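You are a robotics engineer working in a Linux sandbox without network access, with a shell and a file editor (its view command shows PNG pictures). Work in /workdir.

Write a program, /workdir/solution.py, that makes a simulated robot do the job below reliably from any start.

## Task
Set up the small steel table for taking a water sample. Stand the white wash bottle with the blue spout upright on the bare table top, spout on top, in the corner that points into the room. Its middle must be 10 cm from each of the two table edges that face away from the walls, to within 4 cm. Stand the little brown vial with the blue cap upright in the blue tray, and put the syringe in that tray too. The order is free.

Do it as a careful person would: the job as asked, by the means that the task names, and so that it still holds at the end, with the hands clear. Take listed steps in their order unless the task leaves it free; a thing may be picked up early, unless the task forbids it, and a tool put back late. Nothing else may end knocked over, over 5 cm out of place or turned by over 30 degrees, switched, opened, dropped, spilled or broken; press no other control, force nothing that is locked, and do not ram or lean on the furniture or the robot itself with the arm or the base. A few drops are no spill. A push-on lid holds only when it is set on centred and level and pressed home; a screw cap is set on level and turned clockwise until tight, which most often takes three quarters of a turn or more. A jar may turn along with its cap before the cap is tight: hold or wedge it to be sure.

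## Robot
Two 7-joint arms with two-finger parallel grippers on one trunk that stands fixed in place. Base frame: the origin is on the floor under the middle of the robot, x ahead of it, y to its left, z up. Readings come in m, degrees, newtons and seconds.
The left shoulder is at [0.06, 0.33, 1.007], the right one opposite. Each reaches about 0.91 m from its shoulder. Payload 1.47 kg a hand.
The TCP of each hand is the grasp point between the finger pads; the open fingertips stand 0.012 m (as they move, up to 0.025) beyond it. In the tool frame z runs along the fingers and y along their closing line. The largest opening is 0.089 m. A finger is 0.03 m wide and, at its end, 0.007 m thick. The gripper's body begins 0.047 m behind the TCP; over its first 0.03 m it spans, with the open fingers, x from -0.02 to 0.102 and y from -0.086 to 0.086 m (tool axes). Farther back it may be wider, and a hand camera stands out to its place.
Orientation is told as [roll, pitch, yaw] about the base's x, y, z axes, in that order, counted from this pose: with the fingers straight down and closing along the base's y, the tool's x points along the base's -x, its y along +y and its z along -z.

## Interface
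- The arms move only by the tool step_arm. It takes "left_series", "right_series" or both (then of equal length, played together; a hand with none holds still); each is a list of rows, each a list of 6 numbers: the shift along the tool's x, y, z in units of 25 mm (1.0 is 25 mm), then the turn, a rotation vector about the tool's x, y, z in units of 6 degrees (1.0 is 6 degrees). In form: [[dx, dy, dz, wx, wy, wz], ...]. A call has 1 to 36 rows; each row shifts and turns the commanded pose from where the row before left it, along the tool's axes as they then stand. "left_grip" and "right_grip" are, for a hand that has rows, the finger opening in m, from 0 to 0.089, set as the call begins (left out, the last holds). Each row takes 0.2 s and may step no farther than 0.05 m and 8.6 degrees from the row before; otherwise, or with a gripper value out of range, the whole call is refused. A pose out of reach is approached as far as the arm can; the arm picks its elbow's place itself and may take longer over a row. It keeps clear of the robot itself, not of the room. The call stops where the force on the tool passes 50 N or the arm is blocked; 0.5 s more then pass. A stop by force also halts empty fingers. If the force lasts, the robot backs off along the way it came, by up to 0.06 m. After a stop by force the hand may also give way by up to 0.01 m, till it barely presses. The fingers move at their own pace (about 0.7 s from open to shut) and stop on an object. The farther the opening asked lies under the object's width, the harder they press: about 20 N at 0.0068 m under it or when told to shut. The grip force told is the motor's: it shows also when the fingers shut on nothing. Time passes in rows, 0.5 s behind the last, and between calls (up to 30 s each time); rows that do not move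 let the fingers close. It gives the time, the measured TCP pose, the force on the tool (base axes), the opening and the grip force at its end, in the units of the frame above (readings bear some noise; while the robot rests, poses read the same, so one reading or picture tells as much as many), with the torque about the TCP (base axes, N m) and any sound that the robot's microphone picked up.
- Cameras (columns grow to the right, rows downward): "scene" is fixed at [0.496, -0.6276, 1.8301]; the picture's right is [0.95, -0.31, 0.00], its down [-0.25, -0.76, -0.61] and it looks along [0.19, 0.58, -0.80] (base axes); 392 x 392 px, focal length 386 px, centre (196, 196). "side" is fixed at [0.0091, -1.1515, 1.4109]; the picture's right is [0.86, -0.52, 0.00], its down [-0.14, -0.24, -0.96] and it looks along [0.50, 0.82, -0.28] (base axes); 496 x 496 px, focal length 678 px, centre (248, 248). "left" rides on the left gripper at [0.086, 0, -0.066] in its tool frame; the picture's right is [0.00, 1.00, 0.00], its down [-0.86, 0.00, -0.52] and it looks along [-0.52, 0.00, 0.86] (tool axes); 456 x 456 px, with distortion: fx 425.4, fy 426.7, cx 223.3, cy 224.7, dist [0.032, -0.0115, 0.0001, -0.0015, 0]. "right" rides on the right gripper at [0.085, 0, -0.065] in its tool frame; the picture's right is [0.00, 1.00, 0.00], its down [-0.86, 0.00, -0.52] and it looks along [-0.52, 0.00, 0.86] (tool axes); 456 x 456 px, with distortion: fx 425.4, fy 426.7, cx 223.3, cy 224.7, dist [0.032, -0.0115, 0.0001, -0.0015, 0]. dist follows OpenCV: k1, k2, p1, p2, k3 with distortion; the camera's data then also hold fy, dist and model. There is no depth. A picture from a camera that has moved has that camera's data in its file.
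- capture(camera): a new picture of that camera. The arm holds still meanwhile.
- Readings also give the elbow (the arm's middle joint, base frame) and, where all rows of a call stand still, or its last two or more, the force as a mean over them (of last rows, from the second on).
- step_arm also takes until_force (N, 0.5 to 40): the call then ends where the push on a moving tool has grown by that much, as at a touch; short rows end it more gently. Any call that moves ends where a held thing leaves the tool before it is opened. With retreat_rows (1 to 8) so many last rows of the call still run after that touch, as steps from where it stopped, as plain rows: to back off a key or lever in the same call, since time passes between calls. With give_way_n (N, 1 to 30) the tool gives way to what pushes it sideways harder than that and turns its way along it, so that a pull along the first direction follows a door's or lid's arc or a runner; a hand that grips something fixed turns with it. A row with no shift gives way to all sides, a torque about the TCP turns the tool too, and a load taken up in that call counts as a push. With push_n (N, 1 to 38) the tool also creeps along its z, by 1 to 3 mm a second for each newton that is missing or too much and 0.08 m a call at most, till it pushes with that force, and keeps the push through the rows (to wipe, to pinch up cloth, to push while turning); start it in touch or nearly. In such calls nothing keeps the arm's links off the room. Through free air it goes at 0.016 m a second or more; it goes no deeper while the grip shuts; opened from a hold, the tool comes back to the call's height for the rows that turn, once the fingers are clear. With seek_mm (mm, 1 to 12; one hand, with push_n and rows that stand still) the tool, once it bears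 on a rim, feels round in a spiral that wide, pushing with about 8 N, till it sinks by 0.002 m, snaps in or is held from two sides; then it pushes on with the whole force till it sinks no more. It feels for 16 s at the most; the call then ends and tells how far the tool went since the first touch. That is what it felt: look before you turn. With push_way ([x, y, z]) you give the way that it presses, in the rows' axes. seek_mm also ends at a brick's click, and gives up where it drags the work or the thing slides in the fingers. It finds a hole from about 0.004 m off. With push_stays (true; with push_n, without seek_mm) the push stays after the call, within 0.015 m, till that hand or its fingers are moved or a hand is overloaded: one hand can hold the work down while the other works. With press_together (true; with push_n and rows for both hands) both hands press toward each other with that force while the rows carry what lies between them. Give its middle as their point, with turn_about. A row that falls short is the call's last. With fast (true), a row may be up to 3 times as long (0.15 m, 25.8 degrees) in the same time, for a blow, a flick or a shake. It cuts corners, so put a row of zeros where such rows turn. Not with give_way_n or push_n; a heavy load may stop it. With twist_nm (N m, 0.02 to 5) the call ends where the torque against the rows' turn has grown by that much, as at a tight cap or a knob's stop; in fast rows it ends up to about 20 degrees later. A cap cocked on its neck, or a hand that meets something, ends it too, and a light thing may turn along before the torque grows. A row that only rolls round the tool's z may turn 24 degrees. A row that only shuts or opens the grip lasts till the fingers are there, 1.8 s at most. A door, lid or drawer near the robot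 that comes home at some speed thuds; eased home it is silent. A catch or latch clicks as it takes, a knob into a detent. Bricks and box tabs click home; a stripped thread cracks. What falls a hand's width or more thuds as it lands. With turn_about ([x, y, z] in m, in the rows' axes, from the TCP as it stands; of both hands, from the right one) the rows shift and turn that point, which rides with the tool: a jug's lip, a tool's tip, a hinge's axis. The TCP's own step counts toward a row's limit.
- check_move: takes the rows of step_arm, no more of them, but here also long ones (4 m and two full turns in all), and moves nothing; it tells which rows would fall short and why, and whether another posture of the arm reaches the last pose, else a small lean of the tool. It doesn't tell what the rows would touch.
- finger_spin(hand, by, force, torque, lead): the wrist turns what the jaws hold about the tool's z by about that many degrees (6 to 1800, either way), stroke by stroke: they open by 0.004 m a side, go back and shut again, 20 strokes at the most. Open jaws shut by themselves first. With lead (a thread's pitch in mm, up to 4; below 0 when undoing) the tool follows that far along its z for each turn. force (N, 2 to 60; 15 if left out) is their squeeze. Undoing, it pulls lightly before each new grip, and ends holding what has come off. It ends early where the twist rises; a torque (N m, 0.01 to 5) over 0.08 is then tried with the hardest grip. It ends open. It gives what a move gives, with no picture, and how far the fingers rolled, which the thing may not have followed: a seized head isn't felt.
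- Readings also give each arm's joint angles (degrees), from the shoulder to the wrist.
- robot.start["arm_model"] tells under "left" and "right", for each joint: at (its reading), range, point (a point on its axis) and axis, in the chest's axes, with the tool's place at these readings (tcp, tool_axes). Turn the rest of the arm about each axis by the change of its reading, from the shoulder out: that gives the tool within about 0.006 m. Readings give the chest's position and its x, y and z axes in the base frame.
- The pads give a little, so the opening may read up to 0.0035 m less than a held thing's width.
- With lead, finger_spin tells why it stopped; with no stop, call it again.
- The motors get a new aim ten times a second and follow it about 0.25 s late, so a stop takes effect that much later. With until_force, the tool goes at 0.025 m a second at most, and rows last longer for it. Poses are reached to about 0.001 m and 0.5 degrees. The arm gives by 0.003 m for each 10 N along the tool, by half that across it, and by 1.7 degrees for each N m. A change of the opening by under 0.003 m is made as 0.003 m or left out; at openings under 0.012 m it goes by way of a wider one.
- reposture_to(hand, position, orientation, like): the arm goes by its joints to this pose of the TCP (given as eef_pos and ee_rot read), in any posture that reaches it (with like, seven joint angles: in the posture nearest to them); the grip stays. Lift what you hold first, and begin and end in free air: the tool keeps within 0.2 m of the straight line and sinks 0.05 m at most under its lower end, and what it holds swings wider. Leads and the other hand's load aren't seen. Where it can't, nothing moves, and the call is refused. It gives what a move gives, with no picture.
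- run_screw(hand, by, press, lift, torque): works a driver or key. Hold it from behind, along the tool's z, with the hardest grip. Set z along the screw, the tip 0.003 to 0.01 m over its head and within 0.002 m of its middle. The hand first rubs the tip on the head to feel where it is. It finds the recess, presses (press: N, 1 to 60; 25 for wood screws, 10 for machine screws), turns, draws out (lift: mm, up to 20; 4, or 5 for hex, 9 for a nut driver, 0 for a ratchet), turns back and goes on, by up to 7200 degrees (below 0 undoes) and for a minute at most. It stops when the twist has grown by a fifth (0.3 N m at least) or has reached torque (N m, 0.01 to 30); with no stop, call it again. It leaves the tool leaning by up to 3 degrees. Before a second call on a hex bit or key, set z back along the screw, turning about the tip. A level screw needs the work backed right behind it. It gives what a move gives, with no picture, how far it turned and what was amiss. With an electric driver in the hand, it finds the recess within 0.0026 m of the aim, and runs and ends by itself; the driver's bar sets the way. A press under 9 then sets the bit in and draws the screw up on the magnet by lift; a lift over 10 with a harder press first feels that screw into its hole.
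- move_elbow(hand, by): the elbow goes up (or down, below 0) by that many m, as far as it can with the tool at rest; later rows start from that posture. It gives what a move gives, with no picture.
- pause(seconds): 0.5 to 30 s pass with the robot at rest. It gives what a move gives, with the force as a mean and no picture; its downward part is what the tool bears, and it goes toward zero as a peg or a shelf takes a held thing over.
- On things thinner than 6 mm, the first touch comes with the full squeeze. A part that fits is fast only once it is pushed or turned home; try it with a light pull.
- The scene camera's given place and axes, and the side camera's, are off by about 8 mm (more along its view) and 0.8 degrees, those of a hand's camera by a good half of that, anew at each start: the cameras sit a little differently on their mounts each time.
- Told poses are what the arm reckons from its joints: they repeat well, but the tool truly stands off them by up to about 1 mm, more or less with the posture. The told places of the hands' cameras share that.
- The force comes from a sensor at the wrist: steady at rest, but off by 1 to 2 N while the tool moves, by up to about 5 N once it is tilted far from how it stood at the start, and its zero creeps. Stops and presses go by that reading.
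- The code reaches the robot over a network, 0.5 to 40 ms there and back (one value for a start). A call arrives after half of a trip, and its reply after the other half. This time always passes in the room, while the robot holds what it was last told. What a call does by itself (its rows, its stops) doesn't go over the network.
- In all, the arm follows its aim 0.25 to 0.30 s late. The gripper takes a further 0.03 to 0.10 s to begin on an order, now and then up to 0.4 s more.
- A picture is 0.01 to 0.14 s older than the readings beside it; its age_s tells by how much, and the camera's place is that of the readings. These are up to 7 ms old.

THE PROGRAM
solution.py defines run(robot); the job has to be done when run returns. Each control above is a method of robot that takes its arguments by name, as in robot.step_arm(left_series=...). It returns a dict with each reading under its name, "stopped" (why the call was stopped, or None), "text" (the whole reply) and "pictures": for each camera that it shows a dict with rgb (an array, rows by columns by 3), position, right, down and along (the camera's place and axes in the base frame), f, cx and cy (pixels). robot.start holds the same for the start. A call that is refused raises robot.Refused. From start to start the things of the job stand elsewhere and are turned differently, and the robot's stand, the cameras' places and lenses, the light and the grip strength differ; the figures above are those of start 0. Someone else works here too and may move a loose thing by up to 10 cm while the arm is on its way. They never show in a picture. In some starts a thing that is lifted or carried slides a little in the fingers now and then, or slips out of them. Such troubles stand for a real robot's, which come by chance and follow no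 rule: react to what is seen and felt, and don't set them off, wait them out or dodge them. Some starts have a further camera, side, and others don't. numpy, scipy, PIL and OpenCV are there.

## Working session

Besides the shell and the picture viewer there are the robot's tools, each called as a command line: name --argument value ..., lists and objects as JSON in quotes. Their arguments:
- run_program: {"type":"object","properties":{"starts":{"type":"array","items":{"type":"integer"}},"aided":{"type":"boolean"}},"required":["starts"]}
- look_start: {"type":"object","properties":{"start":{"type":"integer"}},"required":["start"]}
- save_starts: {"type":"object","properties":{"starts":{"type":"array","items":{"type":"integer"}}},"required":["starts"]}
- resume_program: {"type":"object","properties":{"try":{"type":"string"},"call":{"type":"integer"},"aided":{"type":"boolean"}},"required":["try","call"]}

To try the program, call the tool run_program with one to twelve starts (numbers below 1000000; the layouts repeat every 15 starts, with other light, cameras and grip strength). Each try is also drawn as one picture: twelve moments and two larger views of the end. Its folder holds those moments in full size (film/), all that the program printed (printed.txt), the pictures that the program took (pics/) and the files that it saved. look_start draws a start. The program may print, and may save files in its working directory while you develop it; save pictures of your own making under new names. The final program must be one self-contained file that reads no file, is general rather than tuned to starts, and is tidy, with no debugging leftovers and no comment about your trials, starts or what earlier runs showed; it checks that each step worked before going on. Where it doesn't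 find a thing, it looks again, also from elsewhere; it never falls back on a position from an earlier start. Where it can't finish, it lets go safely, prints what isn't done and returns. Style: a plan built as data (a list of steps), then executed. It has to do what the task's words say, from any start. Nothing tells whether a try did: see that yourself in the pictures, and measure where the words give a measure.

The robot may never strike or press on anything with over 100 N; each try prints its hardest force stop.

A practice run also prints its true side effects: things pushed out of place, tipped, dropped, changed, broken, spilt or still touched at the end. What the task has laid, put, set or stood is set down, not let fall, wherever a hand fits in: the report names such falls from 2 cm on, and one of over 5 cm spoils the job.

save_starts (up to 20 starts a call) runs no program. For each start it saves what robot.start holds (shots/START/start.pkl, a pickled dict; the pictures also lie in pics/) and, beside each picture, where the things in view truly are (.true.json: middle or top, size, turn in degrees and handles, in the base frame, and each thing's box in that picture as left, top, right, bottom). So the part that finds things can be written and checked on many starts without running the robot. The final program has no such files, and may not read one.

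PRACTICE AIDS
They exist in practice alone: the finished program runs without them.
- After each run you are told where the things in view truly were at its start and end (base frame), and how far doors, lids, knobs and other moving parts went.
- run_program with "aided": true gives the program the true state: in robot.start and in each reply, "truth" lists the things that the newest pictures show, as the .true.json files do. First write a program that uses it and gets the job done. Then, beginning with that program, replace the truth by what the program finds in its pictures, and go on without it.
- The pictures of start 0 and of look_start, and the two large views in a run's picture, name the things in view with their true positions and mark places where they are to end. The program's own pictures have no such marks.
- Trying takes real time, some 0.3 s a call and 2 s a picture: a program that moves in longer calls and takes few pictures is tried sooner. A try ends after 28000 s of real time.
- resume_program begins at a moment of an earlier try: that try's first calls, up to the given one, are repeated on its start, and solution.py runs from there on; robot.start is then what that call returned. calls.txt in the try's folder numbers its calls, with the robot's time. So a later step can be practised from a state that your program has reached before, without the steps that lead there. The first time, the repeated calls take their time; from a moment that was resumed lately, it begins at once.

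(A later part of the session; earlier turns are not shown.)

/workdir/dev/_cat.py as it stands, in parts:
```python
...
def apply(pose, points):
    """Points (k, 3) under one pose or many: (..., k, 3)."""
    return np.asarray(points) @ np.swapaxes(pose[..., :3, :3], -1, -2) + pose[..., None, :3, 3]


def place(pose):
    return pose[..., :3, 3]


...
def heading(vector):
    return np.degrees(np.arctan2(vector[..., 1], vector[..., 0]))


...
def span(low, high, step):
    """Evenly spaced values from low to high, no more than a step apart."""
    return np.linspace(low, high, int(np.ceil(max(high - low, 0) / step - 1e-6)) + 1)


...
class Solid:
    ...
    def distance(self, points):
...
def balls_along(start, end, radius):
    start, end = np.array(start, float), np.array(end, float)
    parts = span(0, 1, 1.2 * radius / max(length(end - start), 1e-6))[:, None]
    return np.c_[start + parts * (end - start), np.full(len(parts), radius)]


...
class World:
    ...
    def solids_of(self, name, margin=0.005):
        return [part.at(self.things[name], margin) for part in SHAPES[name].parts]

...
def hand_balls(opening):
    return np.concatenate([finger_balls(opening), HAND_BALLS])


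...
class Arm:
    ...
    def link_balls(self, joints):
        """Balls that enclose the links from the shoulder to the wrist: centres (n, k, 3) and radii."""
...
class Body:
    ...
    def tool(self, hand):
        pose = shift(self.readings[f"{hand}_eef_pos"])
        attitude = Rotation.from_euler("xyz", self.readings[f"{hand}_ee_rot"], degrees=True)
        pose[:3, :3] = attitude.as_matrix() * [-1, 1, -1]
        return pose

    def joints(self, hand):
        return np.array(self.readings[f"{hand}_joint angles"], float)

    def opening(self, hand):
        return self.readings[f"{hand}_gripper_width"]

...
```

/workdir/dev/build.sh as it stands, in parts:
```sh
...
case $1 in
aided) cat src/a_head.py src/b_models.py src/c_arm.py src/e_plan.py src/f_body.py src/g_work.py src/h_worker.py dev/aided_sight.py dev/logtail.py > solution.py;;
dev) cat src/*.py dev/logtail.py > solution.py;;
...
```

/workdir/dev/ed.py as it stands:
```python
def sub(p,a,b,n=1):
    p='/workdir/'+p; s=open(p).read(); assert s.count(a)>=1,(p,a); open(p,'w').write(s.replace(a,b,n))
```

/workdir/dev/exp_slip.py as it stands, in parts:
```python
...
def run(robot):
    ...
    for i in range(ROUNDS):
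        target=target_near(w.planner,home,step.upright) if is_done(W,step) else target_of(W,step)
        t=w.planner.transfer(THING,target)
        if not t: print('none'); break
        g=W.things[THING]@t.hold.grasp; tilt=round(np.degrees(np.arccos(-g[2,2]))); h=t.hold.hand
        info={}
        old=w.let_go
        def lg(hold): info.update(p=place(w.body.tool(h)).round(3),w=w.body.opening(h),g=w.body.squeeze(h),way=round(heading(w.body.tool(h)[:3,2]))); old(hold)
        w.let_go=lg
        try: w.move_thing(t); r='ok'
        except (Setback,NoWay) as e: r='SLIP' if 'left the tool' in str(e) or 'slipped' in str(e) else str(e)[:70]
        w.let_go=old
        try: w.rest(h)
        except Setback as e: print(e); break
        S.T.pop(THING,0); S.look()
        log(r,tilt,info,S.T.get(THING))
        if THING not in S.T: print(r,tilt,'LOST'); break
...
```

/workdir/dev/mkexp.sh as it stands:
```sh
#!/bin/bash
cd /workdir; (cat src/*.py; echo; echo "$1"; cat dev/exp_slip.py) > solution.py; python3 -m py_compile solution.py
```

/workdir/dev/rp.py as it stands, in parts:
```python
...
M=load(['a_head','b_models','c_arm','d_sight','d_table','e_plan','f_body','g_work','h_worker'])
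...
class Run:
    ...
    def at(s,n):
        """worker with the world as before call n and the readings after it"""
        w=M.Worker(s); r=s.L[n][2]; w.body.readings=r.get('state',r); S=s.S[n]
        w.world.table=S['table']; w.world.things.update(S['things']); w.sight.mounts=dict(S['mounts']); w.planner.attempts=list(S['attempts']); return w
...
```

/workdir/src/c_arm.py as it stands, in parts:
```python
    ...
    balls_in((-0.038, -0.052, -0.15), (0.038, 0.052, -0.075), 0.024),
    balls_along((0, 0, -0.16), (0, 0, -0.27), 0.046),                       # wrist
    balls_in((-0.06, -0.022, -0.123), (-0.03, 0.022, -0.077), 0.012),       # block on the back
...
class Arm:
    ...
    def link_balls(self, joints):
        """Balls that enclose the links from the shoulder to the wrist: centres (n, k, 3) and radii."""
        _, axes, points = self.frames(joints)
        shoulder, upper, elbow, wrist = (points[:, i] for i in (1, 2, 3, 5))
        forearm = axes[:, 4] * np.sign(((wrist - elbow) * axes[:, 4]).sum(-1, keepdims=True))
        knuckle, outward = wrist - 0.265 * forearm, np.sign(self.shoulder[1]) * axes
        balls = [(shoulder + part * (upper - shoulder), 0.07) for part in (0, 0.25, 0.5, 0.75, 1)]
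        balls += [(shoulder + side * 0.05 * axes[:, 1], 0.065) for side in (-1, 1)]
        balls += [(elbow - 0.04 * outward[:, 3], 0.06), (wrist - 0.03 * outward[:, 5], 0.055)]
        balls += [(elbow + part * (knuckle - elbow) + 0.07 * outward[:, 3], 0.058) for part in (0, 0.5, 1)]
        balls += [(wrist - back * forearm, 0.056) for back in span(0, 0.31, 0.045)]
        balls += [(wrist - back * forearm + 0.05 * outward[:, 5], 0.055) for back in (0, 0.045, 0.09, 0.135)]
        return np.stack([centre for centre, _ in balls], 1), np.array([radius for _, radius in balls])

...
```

run_program --starts '[105,107,109,111,112,118]' --aided true

```text
start 105: the program ran to its end; ended at 204 s after 115 calls; force stops 0; side effects: vial tipped; vial was dropped, not set down; sample vial was let fall 9 cm into its place; picture: runs/020_start105/film.png
truly, at the start (base frame, m): sample vial middle [0.616, -0.151, 0.88], turned 45.0 degrees; blue parts tray top [0.816, -0.033, 0.854], turned 48.0 degrees; filter syringe middle [0.575, 0.06, 0.861], turned 74.0 degrees; wash bottle middle [0.645, -0.225, 0.965], turned -37.0 degrees; service table top [0.785, -0.064, 0.85], turned 135.0 degrees; water polisher flush button middle [0.433, 0.391, 1.06], slid to -0.0 (shut 0.0, open 0.003); water polisher power switch middle [0.346, 0.473, 1.06], turned to 90.0 degrees (shut 0.0, open 90.0); water polisher feed valve middle [0.341, 0.44, 0.951], turned to 90.0 degrees (shut 0.0, open 90.0)
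truly, at the end (base frame, m): sample vial middle [0.645, -0.125, 0.88], turned 162.0 degrees; blue parts tray top [0.816, -0.032, 0.854], turned 48.0 degrees; filter syringe middle [0.575, 0.06, 0.861], turned 74.0 degrees; wash bottle middle [0.645, -0.225, 0.965], turned -37.0 degrees; service table top [0.785, -0.064, 0.85], turned 135.0 degrees; water polisher flush button middle [0.433, 0.391, 1.06], slid to -0.0 (shut 0.0, open 0.003); water polisher power switch middle [0.346, 0.473, 1.06], turned to 90.0 degrees (shut 0.0, open 90.0); water polisher feed valve middle [0.341, 0.44, 0.951], turned to 90.0 degrees (shut 0.0, open 90.0)
truly, parts that move: water polisher flush button slides from 0 (shut) to 3 (open) mm: -0 at the start, -0 to -0 on the way, -0 at the end; water polisher power switch turns from 0 (shut) to 90 (open) degrees: 90 at the start, 90 to 90 on the way, 90 at the end; water polisher feed valve turns from 0 (shut) to 90 (open) degrees: 90 at the start, 90 to 90 on the way, 90 at the end
vl Trying anew: test0.
Not done: the vial doesn't stand in the tray.
real 494

start 107: the program ran to its end; ended at 248 s after 139 calls; force stops 0; side effects: none; picture: runs/020_start107/film.png
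truly, at the start (base frame, m): sample vial middle [0.49, -0.105, 0.88], turned 97.0 degrees; blue parts tray top [0.788, 0.009, 0.854], turned 23.0 degrees; filter syringe middle [0.627, 0.159, 0.861], turned 57.0 degrees; wash bottle middle [0.7, -0.23, 0.965], turned -42.0 degrees; service table top [0.75, -0.028, 0.85], turned 135.0 degrees; water polisher flush button middle [0.398, 0.426, 1.06], slid to -0.0 (shut 0.0, open 0.003); water polisher power switch middle [0.31, 0.509, 1.06], turned to 90.0 degrees (shut 0.0, open 90.0); water polisher feed valve middle [0.305, 0.475, 0.951], turned to 90.0 degrees (shut 0.0, open 90.0)
truly, at the end (base frame, m): sample vial middle [0.866, 0.025, 0.884], turned -49.0 degrees; blue parts tray top [0.793, 0.011, 0.854], turned 23.0 degrees; filter syringe middle [0.627, 0.159, 0.861], turned 57.0 degrees; wash bottle middle [0.7, -0.23, 0.965], turned -42.0 degrees; service table top [0.75, -0.028, 0.85], turned 135.0 degrees; water polisher flush button middle [0.398, 0.426, 1.06], slid to -0.0 (shut 0.0, open 0.003); water polisher power switch middle [0.31, 0.509, 1.06], turned to 90.0 degrees (shut 0.0, open 90.0); water polisher feed valve middle [0.305, 0.475, 0.951], turned to 90.0 degrees (shut 0.0, open 90.0)
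truly, parts that move: water polisher flush button slides from 0 (shut) to 3 (open) mm: -0 at the start, -0 to -0 on the way, -0 at the end; water polisher power switch turns from 0 (shut) to 90 (open) degrees: 90 at the start, 90 to 90 on the way, 90 at the end; water polisher feed valve turns from 0 (shut) to 90 (open) degrees: 90 at the start, 90 to 90 on the way, 90 at the end
vr Trying anew: test0.
vr LEANT LEANT LEANT LEANT The table is set up.
real 566

start 109: the program ran to its end; ended at 219 s after 135 calls; force stops 0; side effects: none; picture: runs/020_start109/film.png
truly, at the start (base frame, m): sample vial middle [0.504, 0.063, 0.88], turned 113.0 degrees; blue parts tray top [0.811, 0.036, 0.854], turned 45.0 degrees; filter syringe middle [0.545, -0.025, 0.861], turned 50.0 degrees; wash bottle middle [0.831, -0.396, 0.965], turned -60.0 degrees; service table top [0.75, -0.099, 0.85], turned 135.0 degrees; water polisher flush button middle [0.398, 0.355, 1.06], slid to -0.0 (shut 0.0, open 0.003); water polisher power switch middle [0.31, 0.438, 1.06], turned to 90.0 degrees (shut 0.0, open 90.0); water polisher feed valve middle [0.305, 0.404, 0.951], turned to 90.0 degrees (shut 0.0, open 90.0)
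truly, at the end (base frame, m): sample vial middle [0.756, -0.019, 0.884], turned 27.0 degrees; blue parts tray top [0.811, 0.036, 0.854], turned 45.0 degrees; filter syringe middle [0.545, -0.025, 0.861], turned 50.0 degrees; wash bottle middle [0.831, -0.396, 0.965], turned -60.0 degrees; service table top [0.75, -0.099, 0.85], turned 135.0 degrees; water polisher flush button middle [0.398, 0.355, 1.06], slid to -0.0 (shut 0.0, open 0.003); water polisher power switch middle [0.31, 0.438, 1.06], turned to 90.0 degrees (shut 0.0, open 90.0); water polisher feed valve middle [0.305, 0.404, 0.951], turned to 90.0 degrees (shut 0.0, open 90.0)
truly, parts that move: water polisher flush button slides from 0 (shut) to 3 (open) mm: -0 at the start, -0 to -0 on the way, -0 at the end; water polisher power switch turns from 0 (shut) to 90 (open) degrees: 90 at the start, 90 to 90 on the way, 90 at the end; water polisher feed valve turns from 0 (shut) to 90 (open) degrees: 90 at the start, 90 to 90 on the way, 90 at the end
vr Trying anew: test0.
vr The table is set up.
real 517

start 111: the program ran to its end; ended at 352 s after 189 calls; force stops 0; side effects: vial was dropped, not set down; sample vial was let fall 8 cm into its place; picture: runs/020_start111/film.png
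truly, at the start (base frame, m): sample vial middle [0.494, 0.146, 0.88], turned 31.0 degrees; blue parts tray top [0.793, 0.028, 0.854], turned -37.0 degrees; filter syringe middle [0.528, 0.078, 0.861], turned -160.0 degrees; wash bottle middle [0.803, -0.296, 0.965], turned -21.0 degrees; service table top [0.75, -0.028, 0.85], turned 135.0 degrees; water polisher flush button middle [0.398, 0.426, 1.06], slid to -0.0 (shut 0.0, open 0.003); water polisher power switch middle [0.31, 0.509, 1.06], turned to 90.0 degrees (shut 0.0, open 90.0); water polisher feed valve middle [0.305, 0.475, 0.951], turned to 90.0 degrees (shut 0.0, open 90.0)
truly, at the end (base frame, m): sample vial middle [0.775, 0.068, 0.884], turned 150.0 degrees; blue parts tray top [0.793, 0.028, 0.854], turned -37.0 degrees; filter syringe middle [0.528, 0.078, 0.861], turned -160.0 degrees; wash bottle middle [0.803, -0.296, 0.965], turned -21.0 degrees; service table top [0.75, -0.028, 0.85], turned 135.0 degrees; water polisher flush button middle [0.398, 0.426, 1.06], slid to -0.0 (shut 0.0, open 0.003); water polisher power switch middle [0.31, 0.509, 1.06], turned to 90.0 degrees (shut 0.0, open 90.0); water polisher feed valve middle [0.305, 0.475, 0.951], turned to 90.0 degrees (shut 0.0, open 90.0)
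truly, parts that move: water polisher flush button slides from 0 (shut) to 3 (open) mm: -0 at the start, -0 to -0 on the way, -0 at the end; water polisher power switch turns from 0 (shut) to 90 (open) degrees: 90 at the start, 90 to 90 on the way, 90 at the end; water polisher feed valve turns from 0 (shut) to 90 (open) degrees: 90 at the start, 90 to 90 on the way, 90 at the end
vl Trying anew: test2.
vl vr vl The table is set up.
real 748

start 112: the program ran to its end; ended at 280 s after 172 calls; force stops 0; side effects: none; picture: runs/020_start112/film.png
truly, at the start (base frame, m): sample vial middle [0.553, -0.191, 0.88], turned -94.0 degrees; blue parts tray top [0.669, -0.02, 0.854], turned -137.0 degrees; filter syringe middle [0.551, 0.179, 0.861], turned 122.0 degrees; wash bottle middle [0.841, -0.172, 0.965], turned -84.0 degrees; service table top [0.75, -0.028, 0.85], turned 135.0 degrees; water polisher flush button middle [0.398, 0.426, 1.06], slid to -0.0 (shut 0.0, open 0.003)
truly, at the end (base frame, m): sample vial middle [0.685, -0.032, 0.884], turned -21.0 degrees; blue parts tray top [0.669, -0.02, 0.854], turned -137.0 degrees; filter syringe middle [0.551, 0.179, 0.861], turned 122.0 degrees; wash bottle middle [0.841, -0.172, 0.965], turned -84.0 degrees; service table top [0.75, -0.028, 0.85], turned 135.0 degrees; water polisher flush button middle [0.398, 0.426, 1.06], slid to -0.0 (shut 0.0, open 0.003); water polisher power switch middle [0.31, 0.509, 1.06], turned to 90.0 degrees (shut 0.0, open 90.0); water polisher feed valve middle [0.305, 0.475, 0.951], turned to 90.0 degrees (shut 0.0, open 90.0)
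truly, parts that move: water polisher flush button slides from 0 (shut) to 3 (open) mm: -0 at the start, -0 to -0 on the way, -0 at the end; water polisher feed valve turns from 0 (shut) to 90 (open) degrees: 90 at the start, 90 to 90 on the way, 90 at the end; water polisher power switch turns from 0 (shut) to 90 (open) degrees: 90 at the start, 90 to 90 on the way, 90 at the end
vr Trying anew: test1.
vr Trying anew: the vial isn't where it should be.
vl The table is set up.
real 627

start 118: the program ran to its end; ended at 157 s after 86 calls; force stops 0; side effects: vial tipped; picture: runs/020_start118/film.png
truly, at the start (base frame, m): sample vial middle [0.576, -0.004, 0.88], turned -118.0 degrees; blue parts tray top [0.81, 0.132, 0.854], turned -121.0 degrees; filter syringe middle [0.631, 0.287, 0.861], turned 165.0 degrees; wash bottle middle [0.53, -0.134, 0.965], turned -126.0 degrees; service table top [0.75, -0.028, 0.85], turned 135.0 degrees; water polisher flush button middle [0.398, 0.426, 1.06], slid to -0.0 (shut 0.0, open 0.003); water polisher power switch middle [0.31, 0.509, 1.06], turned to 90.0 degrees (shut 0.0, open 90.0); water polisher feed valve middle [0.305, 0.475, 0.951], turned to 90.0 degrees (shut 0.0, open 90.0)
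truly, at the end (base frame, m): sample vial middle [0.695, 0.073, 0.867], turned -32.0 degrees; blue parts tray top [0.81, 0.132, 0.854], turned -121.0 degrees; filter syringe middle [0.631, 0.287, 0.861], turned 165.0 degrees; wash bottle middle [0.53, -0.134, 0.965], turned -126.0 degrees; service table top [0.75, -0.028, 0.85], turned 135.0 degrees; water polisher flush button middle [0.398, 0.426, 1.06], slid to -0.0 (shut 0.0, open 0.003); water polisher power switch middle [0.31, 0.509, 1.06], turned to 90.0 degrees (shut 0.0, open 90.0); water polisher feed valve middle [0.305, 0.475, 0.951], turned to 90.0 degrees (shut 0.0, open 90.0)
truly, parts that move: water polisher flush button slides from 0 (shut) to 3 (open) mm: -0 at the start, -0 to -0 on the way, -0 at the end; water polisher power switch turns from 0 (shut) to 90 (open) degrees: 90 at the start, 90 to 90 on the way, 90 at the end; water polisher feed valve turns from 0 (shut) to 90 (open) degrees: 90 at the start, 90 to 90 on the way, 90 at the end
vl Trying anew: test1.
Not done: the vial doesn't stand in the tray.
real 412
```

```bash
cd /workdir
for s in 105 107 111 112 118; do echo == $s; grep -E "TRANSFER|!! |truth vial|find vial|SURVEY" runs/020_start$s/debug.txt | sed 's/^ *//' | cut -c1-110 | awk '/test/{f=1} f' | uniq | head -22; done
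```

```text
== 105
!! move_thing test0
SURVEY
truth vial [0.645, -0.125, 0.88] 162.0 180
find vial 6v 0.36 [ 0.616 -0.151  0.88 ] up 0
find vial 12v 0.30 [ 0.616 -0.151  0.88 ] up 0
== 107
!! move_thing test0
SURVEY
truth vial [0.45, -0.065, 0.863] 54.0 89
find vial 6v 0.54 [ 0.451 -0.062  0.863] lying 147
find vial 8v 0.63 [ 0.45  -0.063  0.863] lying 146
TRANSFER vial right cost 3.0 tilt 21 at 0.049 op 0.057 el 0.0 to [0.854 0.02  0.884]
find vial 1v 0.61 [ 0.449 -0.068  0.863] lying 146
find vial 1v 0.66 [ 0.448 -0.064  0.863] lying 145
find vial 1v 0.67 [ 0.447 -0.064  0.863] lying 144
find vial 1v 0.62 [ 0.448 -0.065  0.863] lying 145
find vial 1v 0.64 [ 0.448 -0.065  0.863] lying 143
truth vial [0.856, 0.02, 1.037] -50.0 4
!! LEANT 107
!! LEANT 108
!! LEANT 109
!! LEANT 110
truth vial [0.866, 0.025, 0.884] -49.0 0
find vial 1v 0.55 [0.866 0.025 0.884] up 7
SURVEY
find vial 6v 0.58 [0.866 0.025 0.884] up 7
== 111
!! move_thing test2
SURVEY
truth vial [0.755, 0.028, 0.867] 6.0 89
find vial 6v 0.53 [0.757 0.027 0.867] lying -83
find vial 8v 0.57 [0.757 0.027 0.867] lying -84
TRANSFER vial left cost 2.6 tilt 31 at 0.031 op 0.057 el 0.0 to [ 0.653 -0.127  0.863]
find vial 1v 0.67 [0.758 0.027 0.867] lying -83
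find vial 1v 0.64 [0.756 0.027 0.867] lying -83
find vial 1v 0.63 [0.755 0.027 0.867] lying -81
find vial 1v 0.63 [0.756 0.027 0.867] lying -83
find vial 1v 0.59 [0.757 0.027 0.867] lying -86
truth vial [0.651, -0.128, 0.863] 90.0 90
find vial 1v 0.77 [ 0.653 -0.128  0.863] lying -2
TRANSFER vial right cost 0.9 tilt 13 at 0.045 op 0.057 el 0.0 to [ 0.677 -0.102  0.88 ]
find vial 1v 0.84 [ 0.652 -0.129  0.863] lying -2
find vial 1v 0.54 [ 0.652 -0.129  0.863] lying 1
find vial 1v 0.56 [ 0.653 -0.13   0.863] lying 1
find vial 1v 0.40 [ 0.653 -0.129  0.863] lying 0
truth vial [0.678, -0.102, 0.88] 150.0 0
find vial 1v 0.63 [ 0.679 -0.103  0.88 ] up 15
TRANSFER vial left cost 0.2 tilt 30 at 0.051 op 0.057 el 0.0 to [0.775 0.069 0.884]
find vial 1v 0.65 [ 0.68  -0.101  0.88 ] up 15
== 112
!! move_thing test1
SURVEY
truth vial [0.63, -0.083, 0.884] -82.0 0
find vial 6v 0.58 [ 0.631 -0.083  0.884] up 0
TRANSFER vial right cost 0.2 tilt 20 at 0.052 op 0.057 el 0.0 to [0.714 0.026 0.884]
find vial 1v 0.58 [ 0.63  -0.082  0.884] up 0
find vial 1v 0.59 [ 0.63  -0.082  0.884] up 0
find vial 1v 0.55 [ 0.631 -0.083  0.884] up 0
find vial 1v 0.31 [ 0.631 -0.083  0.884] up 0
!! move_thing the vial isn't where it should be
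SURVEY
find vial 6v 0.57 [ 0.632 -0.083  0.884] up 0
TRANSFER vial left cost 0.3 tilt 20 at 0.052 op 0.057 el 0.0 to [ 0.686 -0.03   0.884]
find vial 1v 0.55 [ 0.627 -0.084  0.884] up 0
find vial 1v 0.56 [ 0.629 -0.084  0.884] up 0
find vial 1v 0.57 [ 0.631 -0.082  0.884] up 0
find vial 1v 0.43 [ 0.63  -0.083  0.884] up 0
find vial 1v 0.47 [ 0.63  -0.081  0.884] up 0
truth vial [0.686, -0.032, 0.905] -22.0 1
truth vial [0.685, -0.032, 0.884] -21.0 0
find vial 1v 0.52 [ 0.685 -0.03   0.884] up 60
SURVEY
== 118
!! move_thing test1
SURVEY
truth vial [0.695, 0.073, 0.867] -32.0 89
find vial 6v 0.47 [0.692 0.058 0.867] lying -111
find vial 8v 0.44 [0.692 0.058 0.867] lying -111
```

View /workdir/runs/020_start107/film.png

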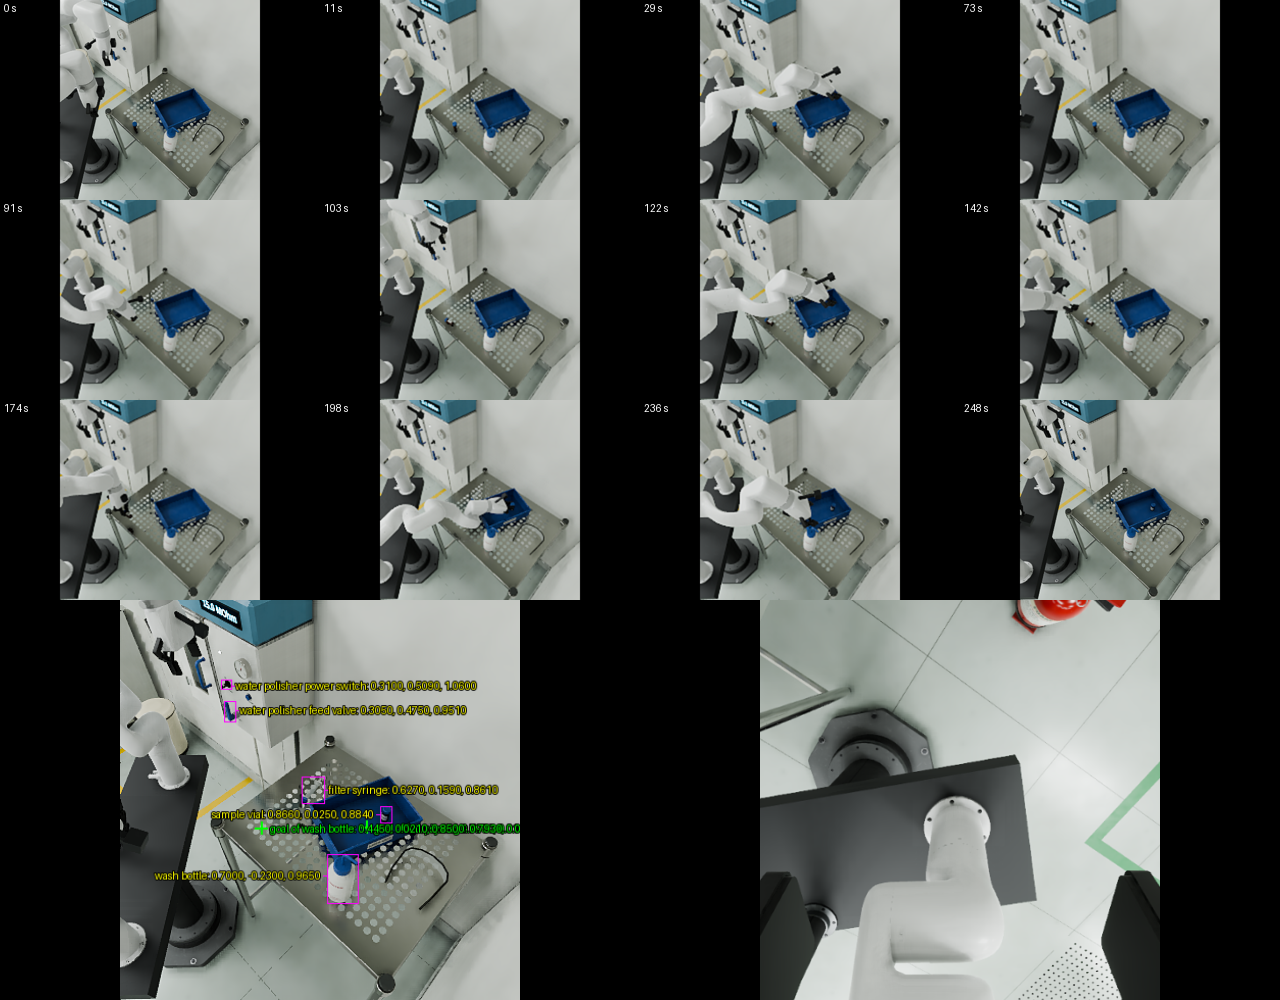

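```bash
cd /workdir && cat > dev/dbg.py <<'E'
from rp import *
R=Run('020_start107')
for n in range(105,112):
    k,kw,r=R.L[n]
    if k=='capture': continue
    w=R.at(n); B=w.body; t=B.tool('right'); S=w.world.solids_of('tray',0)
    hb=M.hand_balls(B.opening('right')); c=M.apply(t,hb[:,:3]); d=np.min([s.distance(c) for s in S],0)-hb[:,3]; i=d.argmin()
    c2,r2=B.arms['right'].link_balls(B.joints('right')[None]); d2=np.min([s.distance(c2[0]) for s in S],0)-r2
    print(n,t[:3,3],'tilt %.0f'%np.degrees(np.arccos(-t[2,2])),'x up %.2f y up %.2f'%(t[2,0],t[2,1]),'hand %.3f'%d[i],hb[i],'links %.3f'%d2.min(),B.joints('right'),r['right_wrist_force'],[l[:170] for l in r['text'].split('\n') if 'leant' in l] if n==107 else '')
print(M.place(w.world.things['tray']),M.heading(w.world.things['tray'][:3,0]))
E
cd dev; OMP_NUM_THREADS=1 python3 dbg.py; ls ../runs/020_start107/film | tr '\n' ' '; python3 -c "
import cv2,glob
f=sorted(glob.glob('/workdir/runs/020_start107/film/*'))[9]; im=cv2.imread(f); print(f,im.shape); h=im.shape[0]; cv2.imwrite('/workdir/dev/v.png',cv2.resize(im[int(.33*h):int(.75*h),int(.2*h):int(.8*h)],None,fx=3.5*392/h,fy=3.5*392/h,interpolation=cv2.INTER_CUBIC))"
```

```text
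106 [0.837 0.015 0.928] tilt 70 x up 0.94 y up -0.00 hand 0.026 [ 0.     0.    -0.16   0.046] links 0.008 [ 40.1  64.  -23.1  68.1  20.  -17.3   5.4] [-0.1, 0.2, 1.1] 
107 [0.84  0.017 0.915] tilt 72 x up 0.95 y up 0.00 hand 0.013 [ 0.     0.    -0.16   0.046] links 0.002 [ 40.   67.4 -23.7  65.4  20.8 -19.2   5.9] [0.1, 0.0, 1.1] ['the right wrist leant on something, up to 29 N']
108 [0.839 0.018 0.912] tilt 71 x up 0.95 y up -0.01 hand 0.012 [ 0.     0.    -0.16   0.046] links 0.003 [ 39.5  67.2 -22.6  65.8  20.1 -19.6   6. ] [0.2, -0.1, 1.5] 
109 [0.839 0.018 0.913] tilt 72 x up 0.95 y up -0.01 hand 0.012 [ 0.     0.    -0.16   0.046] links 0.003 [ 39.5  67.3 -22.7  65.7  20.1 -19.7   6. ] [0.0, -0.1, 1.4] 
110 [0.799 0.007 0.967] tilt 71 x up 0.95 y up -0.00 hand 0.034 [-0.048  0.01  -0.111  0.012] links 0.056 [ 43.1  52.1 -21.8  83.9  18.9 -22.7   3.5] [0.0, 0.0, 1.3] 
[0.792 0.012 0.85 ] 23.603256087663812
00_0s.png 01_11s.png 02_29s.png 03_73s.png 04_91s.png 05_103s.png 06_122s.png 07_142s.png 08_174s.png 09_198s.png 10_236s.png 11_248s.png /workdir/runs/020_start107/film/09_198s.png (400, 640, 3)
```

```bash
cd /workdir && python3 - <<'E'
import sys; sys.path.insert(0,'dev')
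from ed import sub
sub('src/c_arm.py','''        balls += [(wrist - back * forearm, 0.056) for back in span(0, 0.31, 0.045)]
        balls += [(wrist - back * forearm + 0.05 * outward[:, 5], 0.055) for back in (0, 0.045, 0.09, 0.135)]''','''        balls += [(wrist - back * forearm, 0.066) for back in span(0, 0.31, 0.04)]
        balls += [(wrist - back * forearm + 0.05 * outward[:, 5], 0.064) for back in (0, 0.045, 0.09, 0.135)]''')
sub('src/c_arm.py','(wrist - 0.03 * outward[:, 5], 0.055)]','(wrist - 0.03 * outward[:, 5], 0.064)]')
sub('src/c_arm.py','balls_along((0, 0, -0.16), (0, 0, -0.27), 0.046),                       # wrist','''np.c_[np.outer(span(-0.27, -0.17, 0.025), Z), span(0.06, 0.05, 1).repeat([2, 3])],    # wrist''')
s=open('src/c_arm.py').read()
import re
s=s.replace('''np.c_[np.outer(span(-0.27, -0.17, 0.025), Z), span(0.06, 0.05, 1).repeat([2, 3])],    # wrist''','''[(0, 0, -0.16, 0.047), (0, 0, -0.19, 0.052), (0, 0, -0.225, 0.056), (0, 0, -0.26, 0.056)],     # wrist''')
open('src/c_arm.py','w').write(s)
E
cat > dev/dbg.py <<'E'
from rp import *
R=Run('020_start107')
for n in (106,107):
    w=R.at(n); B=w.body; t=B.tool('right'); S=w.world.solids_of('tray',0)
    hb=M.hand_balls(B.opening('right')); c=M.apply(t,hb[:,:3]); d=np.min([s.distance(c) for s in S],0)-hb[:,3]; i=d.argmin()
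    c2,r2=B.arms['right'].link_balls(B.joints('right')[None]); d2=np.min([s.distance(c2[0]) for s in S],0)-r2; j=d2.argmin()
    print(n,'hand %.3f'%d[i],hb[i],'links %.3f'%d2.min(),j,M.apply(np.linalg.inv(t),c2[0,j:j+1]))
E
(cd dev; OMP_NUM_THREADS=1 python3 dbg.py); sed -i "s/^        w.let_go=lg/        w.let_go=lg; fd=Worker.feel_down; w.feel_down=lambda *a:(info.update(early=round(e:=fd(w,*a),3)),e)[1]/" dev/exp_slip.py; dev/mkexp.sh "THING='vial'; ROUNDS=8"
cd dev; export OMP_NUM_THREADS=1; (python3 plantest.py $(seq 0 14) > /tmp/b1.txt 2>&1 &)
```

```text
106 hand 0.021 [ 0.     0.    -0.19   0.052] links -0.001 8 [[-0.078 -0.022 -0.247]]
107 hand 0.004 [ 0.     0.    -0.19   0.052] links -0.007 8 [[-0.078 -0.022 -0.246]]
```

run_program --starts '[110,113,2,116]' --aided true

```text
start 110: the program ran to its end; ended at 355 s after 203 calls; force stops 0; side effects: none; picture: runs/021_start110/film.png
truly, at the start (base frame, m): sample vial middle [0.606, 0.054, 0.88], turned -56.0 degrees; blue parts tray top [0.846, 0.151, 0.854], turned 58.0 degrees; filter syringe middle [0.672, 0.291, 0.861], turned -63.0 degrees; wash bottle middle [0.839, -0.339, 0.965], turned -106.0 degrees; service table top [0.785, 0.007, 0.85], turned 135.0 degrees; water polisher flush button middle [0.433, 0.462, 1.06], slid to -0.0 (shut 0.0, open 0.003); water polisher power switch middle [0.346, 0.544, 1.06], turned to 90.0 degrees (shut 0.0, open 90.0); water polisher feed valve middle [0.341, 0.51, 0.951], turned to 90.0 degrees (shut 0.0, open 90.0)
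truly, at the end (base frame, m): sample vial middle [0.611, 0.033, 0.88], turned -75.0 degrees; blue parts tray top [0.846, 0.151, 0.854], turned 58.0 degrees; filter syringe middle [0.672, 0.291, 0.861], turned -63.0 degrees; wash bottle middle [0.839, -0.339, 0.965], turned -106.0 degrees; service table top [0.785, 0.007, 0.85], turned 135.0 degrees; water polisher flush button middle [0.433, 0.462, 1.06], slid to -0.0 (shut 0.0, open 0.003); water polisher power switch middle [0.346, 0.544, 1.06], turned to 90.0 degrees (shut 0.0, open 90.0); water polisher feed valve middle [0.341, 0.51, 0.951], turned to 90.0 degrees (shut 0.0, open 90.0)
truly, parts that move: water polisher flush button slides from 0 (shut) to 3 (open) mm: -0 at the start, -0 to -0 on the way, -0 at the end; water polisher power switch turns from 0 (shut) to 90 (open) degrees: 90 at the start, 90 to 90 on the way, 90 at the end; water polisher feed valve turns from 0 (shut) to 90 (open) degrees: 90 at the start, 90 to 90 on the way, 90 at the end
ok20 ok20 ok20 ok20 ok20 ok20 ok20 ok20

start 113: the program ran to its end; ended at 378 s after 213 calls; force stops 0; side effects: none; picture: runs/021_start113/film.png
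truly, at the start (base frame, m): sample vial middle [0.552, -0.139, 0.88], turned -139.0 degrees; blue parts tray top [0.817, 0.076, 0.854], turned 42.0 degrees; filter syringe middle [0.436, -0.089, 0.861], turned 167.0 degrees; wash bottle middle [0.845, -0.431, 0.965], turned 137.0 degrees; service table top [0.75, -0.099, 0.85], turned 135.0 degrees; water polisher feed valve middle [0.305, 0.404, 0.951], turned to 90.0 degrees (shut 0.0, open 90.0)
truly, at the end (base frame, m): sample vial middle [0.552, -0.149, 0.88], turned -120.0 degrees; blue parts tray top [0.817, 0.076, 0.854], turned 42.0 degrees; filter syringe middle [0.436, -0.089, 0.861], turned 167.0 degrees; wash bottle middle [0.845, -0.431, 0.965], turned 137.0 degrees; service table top [0.75, -0.099, 0.85], turned 135.0 degrees; water polisher power switch middle [0.31, 0.438, 1.06], turned to 90.0 degrees (shut 0.0, open 90.0); water polisher feed valve middle [0.305, 0.404, 0.951], turned to 90.0 degrees (shut 0.0, open 90.0)
truly, parts that move: water polisher feed valve turns from 0 (shut) to 90 (open) degrees: 90 at the start, 90 to 90 on the way, 90 at the end; water polisher power switch turns from 0 (shut) to 90 (open) degrees: 90 at the start, 90 to 90 on the way, 90 at the end
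ok30 ok30 ok30 ok30 ok30 ok30 ok30 ok30

start 2: the program ran to its end; ended at 386 s after 202 calls; force stops 0; side effects: none; picture: runs/021_start2/film.png
truly, at the start (base frame, m): sample vial middle [0.49, -0.105, 0.88], turned 97.0 degrees; blue parts tray top [0.788, 0.009, 0.854], turned 23.0 degrees; filter syringe middle [0.627, 0.159, 0.861], turned 57.0 degrees; wash bottle middle [0.7, -0.23, 0.965], turned -42.0 degrees; service table top [0.75, -0.028, 0.85], turned 135.0 degrees; water polisher flush button middle [0.398, 0.426, 1.06], slid to -0.0 (shut 0.0, open 0.003)
truly, at the end (base frame, m): sample vial middle [0.503, -0.078, 0.88], turned 115.0 degrees; blue parts tray top [0.788, 0.009, 0.854], turned 23.0 degrees; filter syringe middle [0.627, 0.159, 0.861], turned 57.0 degrees; wash bottle middle [0.7, -0.23, 0.965], turned -42.0 degrees; service table top [0.75, -0.028, 0.85], turned 135.0 degrees; water polisher flush button middle [0.398, 0.426, 1.06], slid to -0.0 (shut 0.0, open 0.003); water polisher power switch middle [0.31, 0.509, 1.06], turned to 90.0 degrees (shut 0.0, open 90.0); water polisher feed valve middle [0.305, 0.475, 0.951], turned to 90.0 degrees (shut 0.0, open 90.0)
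truly, parts that move: water polisher flush button slides from 0 (shut) to 3 (open) mm: -0 at the start, -0 to -0 on the way, -0 at the end; water polisher power switch turns from 0 (shut) to 90 (open) degrees: 90 at the start, 90 to 90 on the way, 90 at the end; water polisher feed valve turns from 0 (shut) to 90 (open) degrees: 90 at the start, 90 to 90 on the way, 90 at the end
ok20 ok20 ok20 ok20 ok20 ok20 ok20 ok20

start 116: the program ran to its end; ended at 362 s after 200 calls; force stops 0; side effects: none; picture: runs/021_start116/film.png
truly, at the start (base frame, m): sample vial middle [0.469, 0.033, 0.88], turned -40.0 degrees; blue parts tray top [0.783, 0.127, 0.854], turned -152.0 degrees; filter syringe middle [0.669, 0.307, 0.861], turned -92.0 degrees; wash bottle middle [0.847, -0.359, 0.965], turned -111.0 degrees; service table top [0.75, -0.028, 0.85], turned 135.0 degrees; water polisher flush button middle [0.398, 0.426, 1.06], slid to -0.0 (shut 0.0, open 0.003); water polisher power switch middle [0.31, 0.509, 1.06], turned to 90.0 degrees (shut 0.0, open 90.0); water polisher feed valve middle [0.305, 0.475, 0.951], turned to 90.0 degrees (shut 0.0, open 90.0)
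truly, at the end (base frame, m): sample vial middle [0.528, 0.096, 0.88], turned -38.0 degrees; blue parts tray top [0.783, 0.127, 0.854], turned -152.0 degrees; filter syringe middle [0.669, 0.307, 0.861], turned -92.0 degrees; wash bottle middle [0.847, -0.359, 0.965], turned -111.0 degrees; service table top [0.75, -0.028, 0.85], turned 135.0 degrees; water polisher flush button middle [0.398, 0.426, 1.06], slid to -0.0 (shut 0.0, open 0.003); water polisher power switch middle [0.31, 0.509, 1.06], turned to 90.0 degrees (shut 0.0, open 90.0); water polisher feed valve middle [0.305, 0.475, 0.951], turned to 90.0 degrees (shut 0.0, open 90.0)
truly, parts that move: water polisher flush button slides from 0 (shut) to 3 (open) mm: -0 at the start, -0 to -0 on the way, -0 at the end; water polisher power switch turns from 0 (shut) to 90 (open) degrees: 90 at the start, 90 to 90 on the way, 90 at the end; water polisher feed valve turns from 0 (shut) to 90 (open) degrees: 90 at the start, 90 to 90 on the way, 90 at the end
ok20 ok20 ok20 ok20 ok20 ok20 ok20 ok20
```

```bash
cd /workdir; cat /tmp/b1.txt | sed 's/  rest.*//' | cut -c1-140 | tail -80; ls src dev; wc -l src/*
```

```text
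start 0
   syringe 117    r c0.8 t7 tilt 20 at 0.049 op 0.046 el 0 lift 0.096 32 27 1 100 20 39 -55 | 33 56 -21 56 12 52 18
   vial    117    l c2.2 t4 tilt 30 at 0.051 op 0.057 el 0 lift 0.099 43 37 -1 87 -12 27 21 | 22 54 5 59 -1 38 -6
   bottle  9      r c1.2 t6 tilt 80 at 0.086 op 0.089 el 0 lift 0.025 7 32 5 139 4 -71 -4 | 26 29 19 151 14 -80 -9
start 1
   bottle  9      r c1.1 t9 tilt 80 at 0.086 op 0.089 el -40 lift 0.025 23 62 -38 86 -1 -41 34 | 66 33 -28 143 -6 -74 16
   syringe 173    l c1.3 t100 tilt 13 at 0.059 op 0.046 el -40 lift 0.056 31 42 -37 84 30 51 -51 | 68 54 -50 67 27 75 54
   syringe 117    l c2.9 t4 tilt 30 at 0.067 op 0.046 el -40 lift 0.096 74 39 -39 93 -8 46 79 | 24 59 -12 53 12 39 -2
   vial    173    l c1.4 t58 tilt 20 at 0.052 op 0.057 el 0 lift 0.059 16 2 1 131 25 36 -65 | 48 50 -8 60 -9 56 47
   vial    117    l c2.4 t3 tilt 40 at 0.050 op 0.057 el 0 lift 0.099 47 41 -3 81 -45 37 77 | 5 62 16 52 -21 29 7
start 2
   syringe 117    r c0.6 t13 tilt 20 at 0.049 op 0.046 el 0 lift 0.096 39 46 1 72 8 44 -23 | 29 49 -8 66 10 46 -11
   vial    117    l c1.0 t6 tilt 20 at 0.052 op 0.057 el 0 lift 0.099 46 18 0 112 -5 30 12 | 20 44 3 69 13 52 -45
   bottle  9      r c1.2 t5 tilt 80 at 0.086 op 0.089 el 0 lift 0.025 5 37 10 127 12 -65 -9 | 18 29 23 153 -4 -79 -11
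start 3
   syringe 117    l c0.5 t8 tilt 20 at 0.049 op 0.046 el 0 lift 0.096 41 10 1 127 14 25 -30 | 30 51 -19 64 4 50 33
   vial    117    l c0.7 t4 tilt 40 at 0.050 op 0.057 el 0 lift 0.099 34 53 2 65 29 29 -46 | 30 56 -20 62 25 24 -9
   bottle  9      r c1.3 t5 tilt 80 at 0.086 op 0.089 el 0 lift 0.025 2 31 13 141 12 -73 -8 | 16 29 25 153 -4 -78 -12
start 4
   syringe 117    r c1.0 t6 tilt 20 at 0.049 op 0.046 el 0 lift 0.096 30 13 1 123 14 26 -31 | 31 54 -9 58 5 50 9
   vial    117    r c1.2 t5 tilt 20 at 0.052 op 0.057 el 0 lift 0.099 42 15 0 116 -3 29 6 | 23 47 -4 64 9 49 -14
   bottle  9      r c2.0 t3 tilt 80 at 0.086 op 0.089 el -40 lift 0.025 17 59 -40 93 -14 -52 42 | 75 28 -33 161 12 -82 16
start 5
   syringe 117    l c2.0 t3 tilt 31 at 0.068 op 0.046 el 0 lift 0.096 15 46 0 67 -27 84 140 | 8 57 19 57 -37 42 54
   vial    117    l c0.3 t3 tilt 30 at 0.051 op 0.057 el 0 lift 0.099 27 16 0 122 -2 13 2 | 12 51 -3 64 7 36 -8
   bottle  9      r c0.9 t3 tilt 80 at 0.086 op 0.089 el 0 lift 0.025 -1 52 0 95 1 -47 -1 | 24 31 19 144 -4 -73 -9
start 6
   syringe 117    l c1.3 t8 tilt 20 at 0.049 op 0.046 el 0 lift 0.096 22 30 0 90 13 76 -143 | 40 52 -30 65 21 49 13
   vial    117    r c0.5 t5 tilt 30 at 0.051 op 0.057 el 0 lift 0.099 48 21 0 114 -3 15 4 | 27 52 -4 62 8 37 -10
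   bottle  9      r c1.2 t3 tilt 80 at 0.086 op 0.089 el 0 lift 0.025 7 48 -13 103 -15 -53 17 | 38 27 2 153 -5 -79 -1
start 7
   syringe 117    l c0.2 t10 tilt 10 at 0.043 op 0.046 el 0 lift 0.096 16 12 1 120 10 41 -49 | 33 45 0 68 -1 57 3
   vial    117    r c0.2 t5 tilt 20 at 0.052 op 0.057 el 0 lift 0.099 15 2 0 134 9 25 -18 | 25 43 4 71 -3 45 0
   bottle  9      r c1.7 t3 tilt 70 at 0.112 op 0.089 el 0 lift 0.100 -27 66 71 86 39 -29 -93 | -32 59 90 153 27 -66 -68
start 8
   syringe 117    l c1.8 t9 tilt 21 at 0.077 op 0.046 el 0 lift 0.096 50 10 -1 128 -15 22 51 | 28 52 -8 61 7 46 22
   vial    117    l c1.1 t8 tilt 50 at 0.049 op 0.057 el 0 lift 0.099 18 32 36 114 46 -17 -59 | 50 73 -59 59 32 28 34
   bottle  9      r c1.9 t3 tilt 80 at 0.086 op 0.089 el 0 lift 0.025 -14 55 0 88 -22 -45 13 | 24 26 19 160 13 -86 -7
start 9
   syringe 117    r c0.2 t7 tilt 10 at 0.059 op 0.046 el 0 lift 0.096 7 46 0 67 -9 62 61 | -14 8 -1 126 0 37 -1
   vial    117    r c0.4 t4 tilt 0 at 0.052 op 0.057 el 0 lift 0.099 14 -30 0 156 0 54 -6 | -6 16 -20 108 7 57 1
   bottle  9      l c2.5 t5 tilt 70 at 0.112 op 0.089 el 40 lift 0.025 52 69 42 48 36 28 -86 | 10 78 91 116 34 -51 -101
start 10
   syringe 117    l c0.4 t9 tilt 10 at 0.053 op 0.046 el 0 lift 0.096 30 13 1 117 13 47 -77 | 29 40 -17 79 10 53 12
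   vial    117    l c0.4 t4 tilt 30 at 0.051 op 0.057 el 0 lift 0.099 39 35 0 91 2 24 -3 | 30 52 -21 63 0 42 35
   bottle  9      r c1.4 t2 tilt 70 at 0.099 op 0.089 el 0 lift 0.025 14 52 -8 83 6 -24 2 | 27 13 13 156 -5 -58 -2
start 11
   syringe 117    l c0.7 t7 tilt 20 at 0.063 op 0.046 el -40 lift 0.096 38 40 -39 87 4 62 92 | 26 44 -10 75 8 42 0
   vial    117    l c0.6 t4 tilt 20 at 0.052 op 0.057 el 0 lift 0.099 36 0 0 136 4 24 -7 | 25 46 -12 67 -2 51 34
   bottle  9      r c1.3 t2 tilt 80 at 0.086 op 0.089 el 0 lift 0.025 -10 55 0 88 -26 -45 16 | 25 27 16 153 -5 -79 -7
start 12
   bottle  9      r c1.7 t37 tilt 80 at 0.086 op 0.089 el -40 lift 0.025 16 67 -31 69 -27 -44 46 | 67 34 -30 143 -6 -74 17
   syringe 165    l c3.4 t85 tilt 19 at 0.052 op 0.046 el -40 lift 0.021 24 55 -40 60 14 69 136 | 28 18 -12 115 15 29 37
   syringe 117    l c1.5 t5 tilt 21 at 0.049 op 0.046 el 0 lift 0.096 21 18 -1 115 -20 29 67 | 15 53 9 59 -8 47 25
   vial    117    l c0.3 t4 tilt 20 at 0.052 op 0.057 el 0 lift 0.099 17 0 0 135 19 29 -42 | 16 48 -2 63 9 50 -20
start 13
   syringe 117    l c2.1 t9 tilt 20 at 0.063 op 0.046 el -40 lift 0.096 28 47 -37 69 20 91 158 | 24 54 -8 56 0 51 20
   vial    117    l c0.8 t5 tilt 20 at 0.052 op 0.057 el 0 lift 0.099 34 19 0 111 -3 30 8 | 16 45 -5 68 6 47 -6
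   bottle  9      r c1.6 t5 tilt 80 at 0.086 op 0.089 el 0 lift 0.025 28 26 -7 155 -3 -81 3 | 38 27 1 153 -5 -79 -1
start 14
   bottle  9      r c1.2 t13 tilt 80 at 0.086 op 0.089 el 0 lift 0.025 30 34 -14 134 -15 -70 11 | 49 27 -6 152 14 -78 2
   syringe 117    l c4.2 t14 tilt 31 at 0.044 op 0.046 el -75 lift 0.096 60 33 -52 113 4 24 32 | 27 55 -12 59 24 37 -40
   vial    117    r c0.8 t2 tilt 30 at 0.051 op 0.057 el 0 lift 0.099 19 31 2 97 19 24 -32 | 25 55 -4 57 10 39 -13
dev:
_cat.py
a.png
aided_sight.py
armcheck.py
b.png
bodytest.py
build.sh
calib.py
data.py
dbg.py
dbg2.py
dims.py
e1.txt
e2.txt
ed.py
escape.py
exp_drop.py
exp_slip.py
fake.py
geo.py
iktest.py
lg.sh
logtail.py
m_left.png
m_right.png
m_scene.png
m_side.png
mkexp.sh
mont.py
mounts.pkl
mounts2.pkl
o1.txt
o2.txt
p1.txt
p2.txt
plantest.py
postures.txt
probe_arm.py
probe_base.py
probe_fold.py
pt1.txt
pt2.txt
rp.py
showlog.py
sight_t.py
track.pkl
track_s.py
track_t.py
v.png

src:
a_head.py
b_models.py
c_arm.py
d_sight.py
d_table.py
e_plan.py
f_body.py
g_work.py
h_worker.py
  185 src/a_head.py
  140 src/b_models.py
  157 src/c_arm.py
  238 src/d_sight.py
  178 src/d_table.py
  374 src/e_plan.py
  102 src/f_body.py
   84 src/g_work.py
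  244 src/h_worker.py
 1702 total
```

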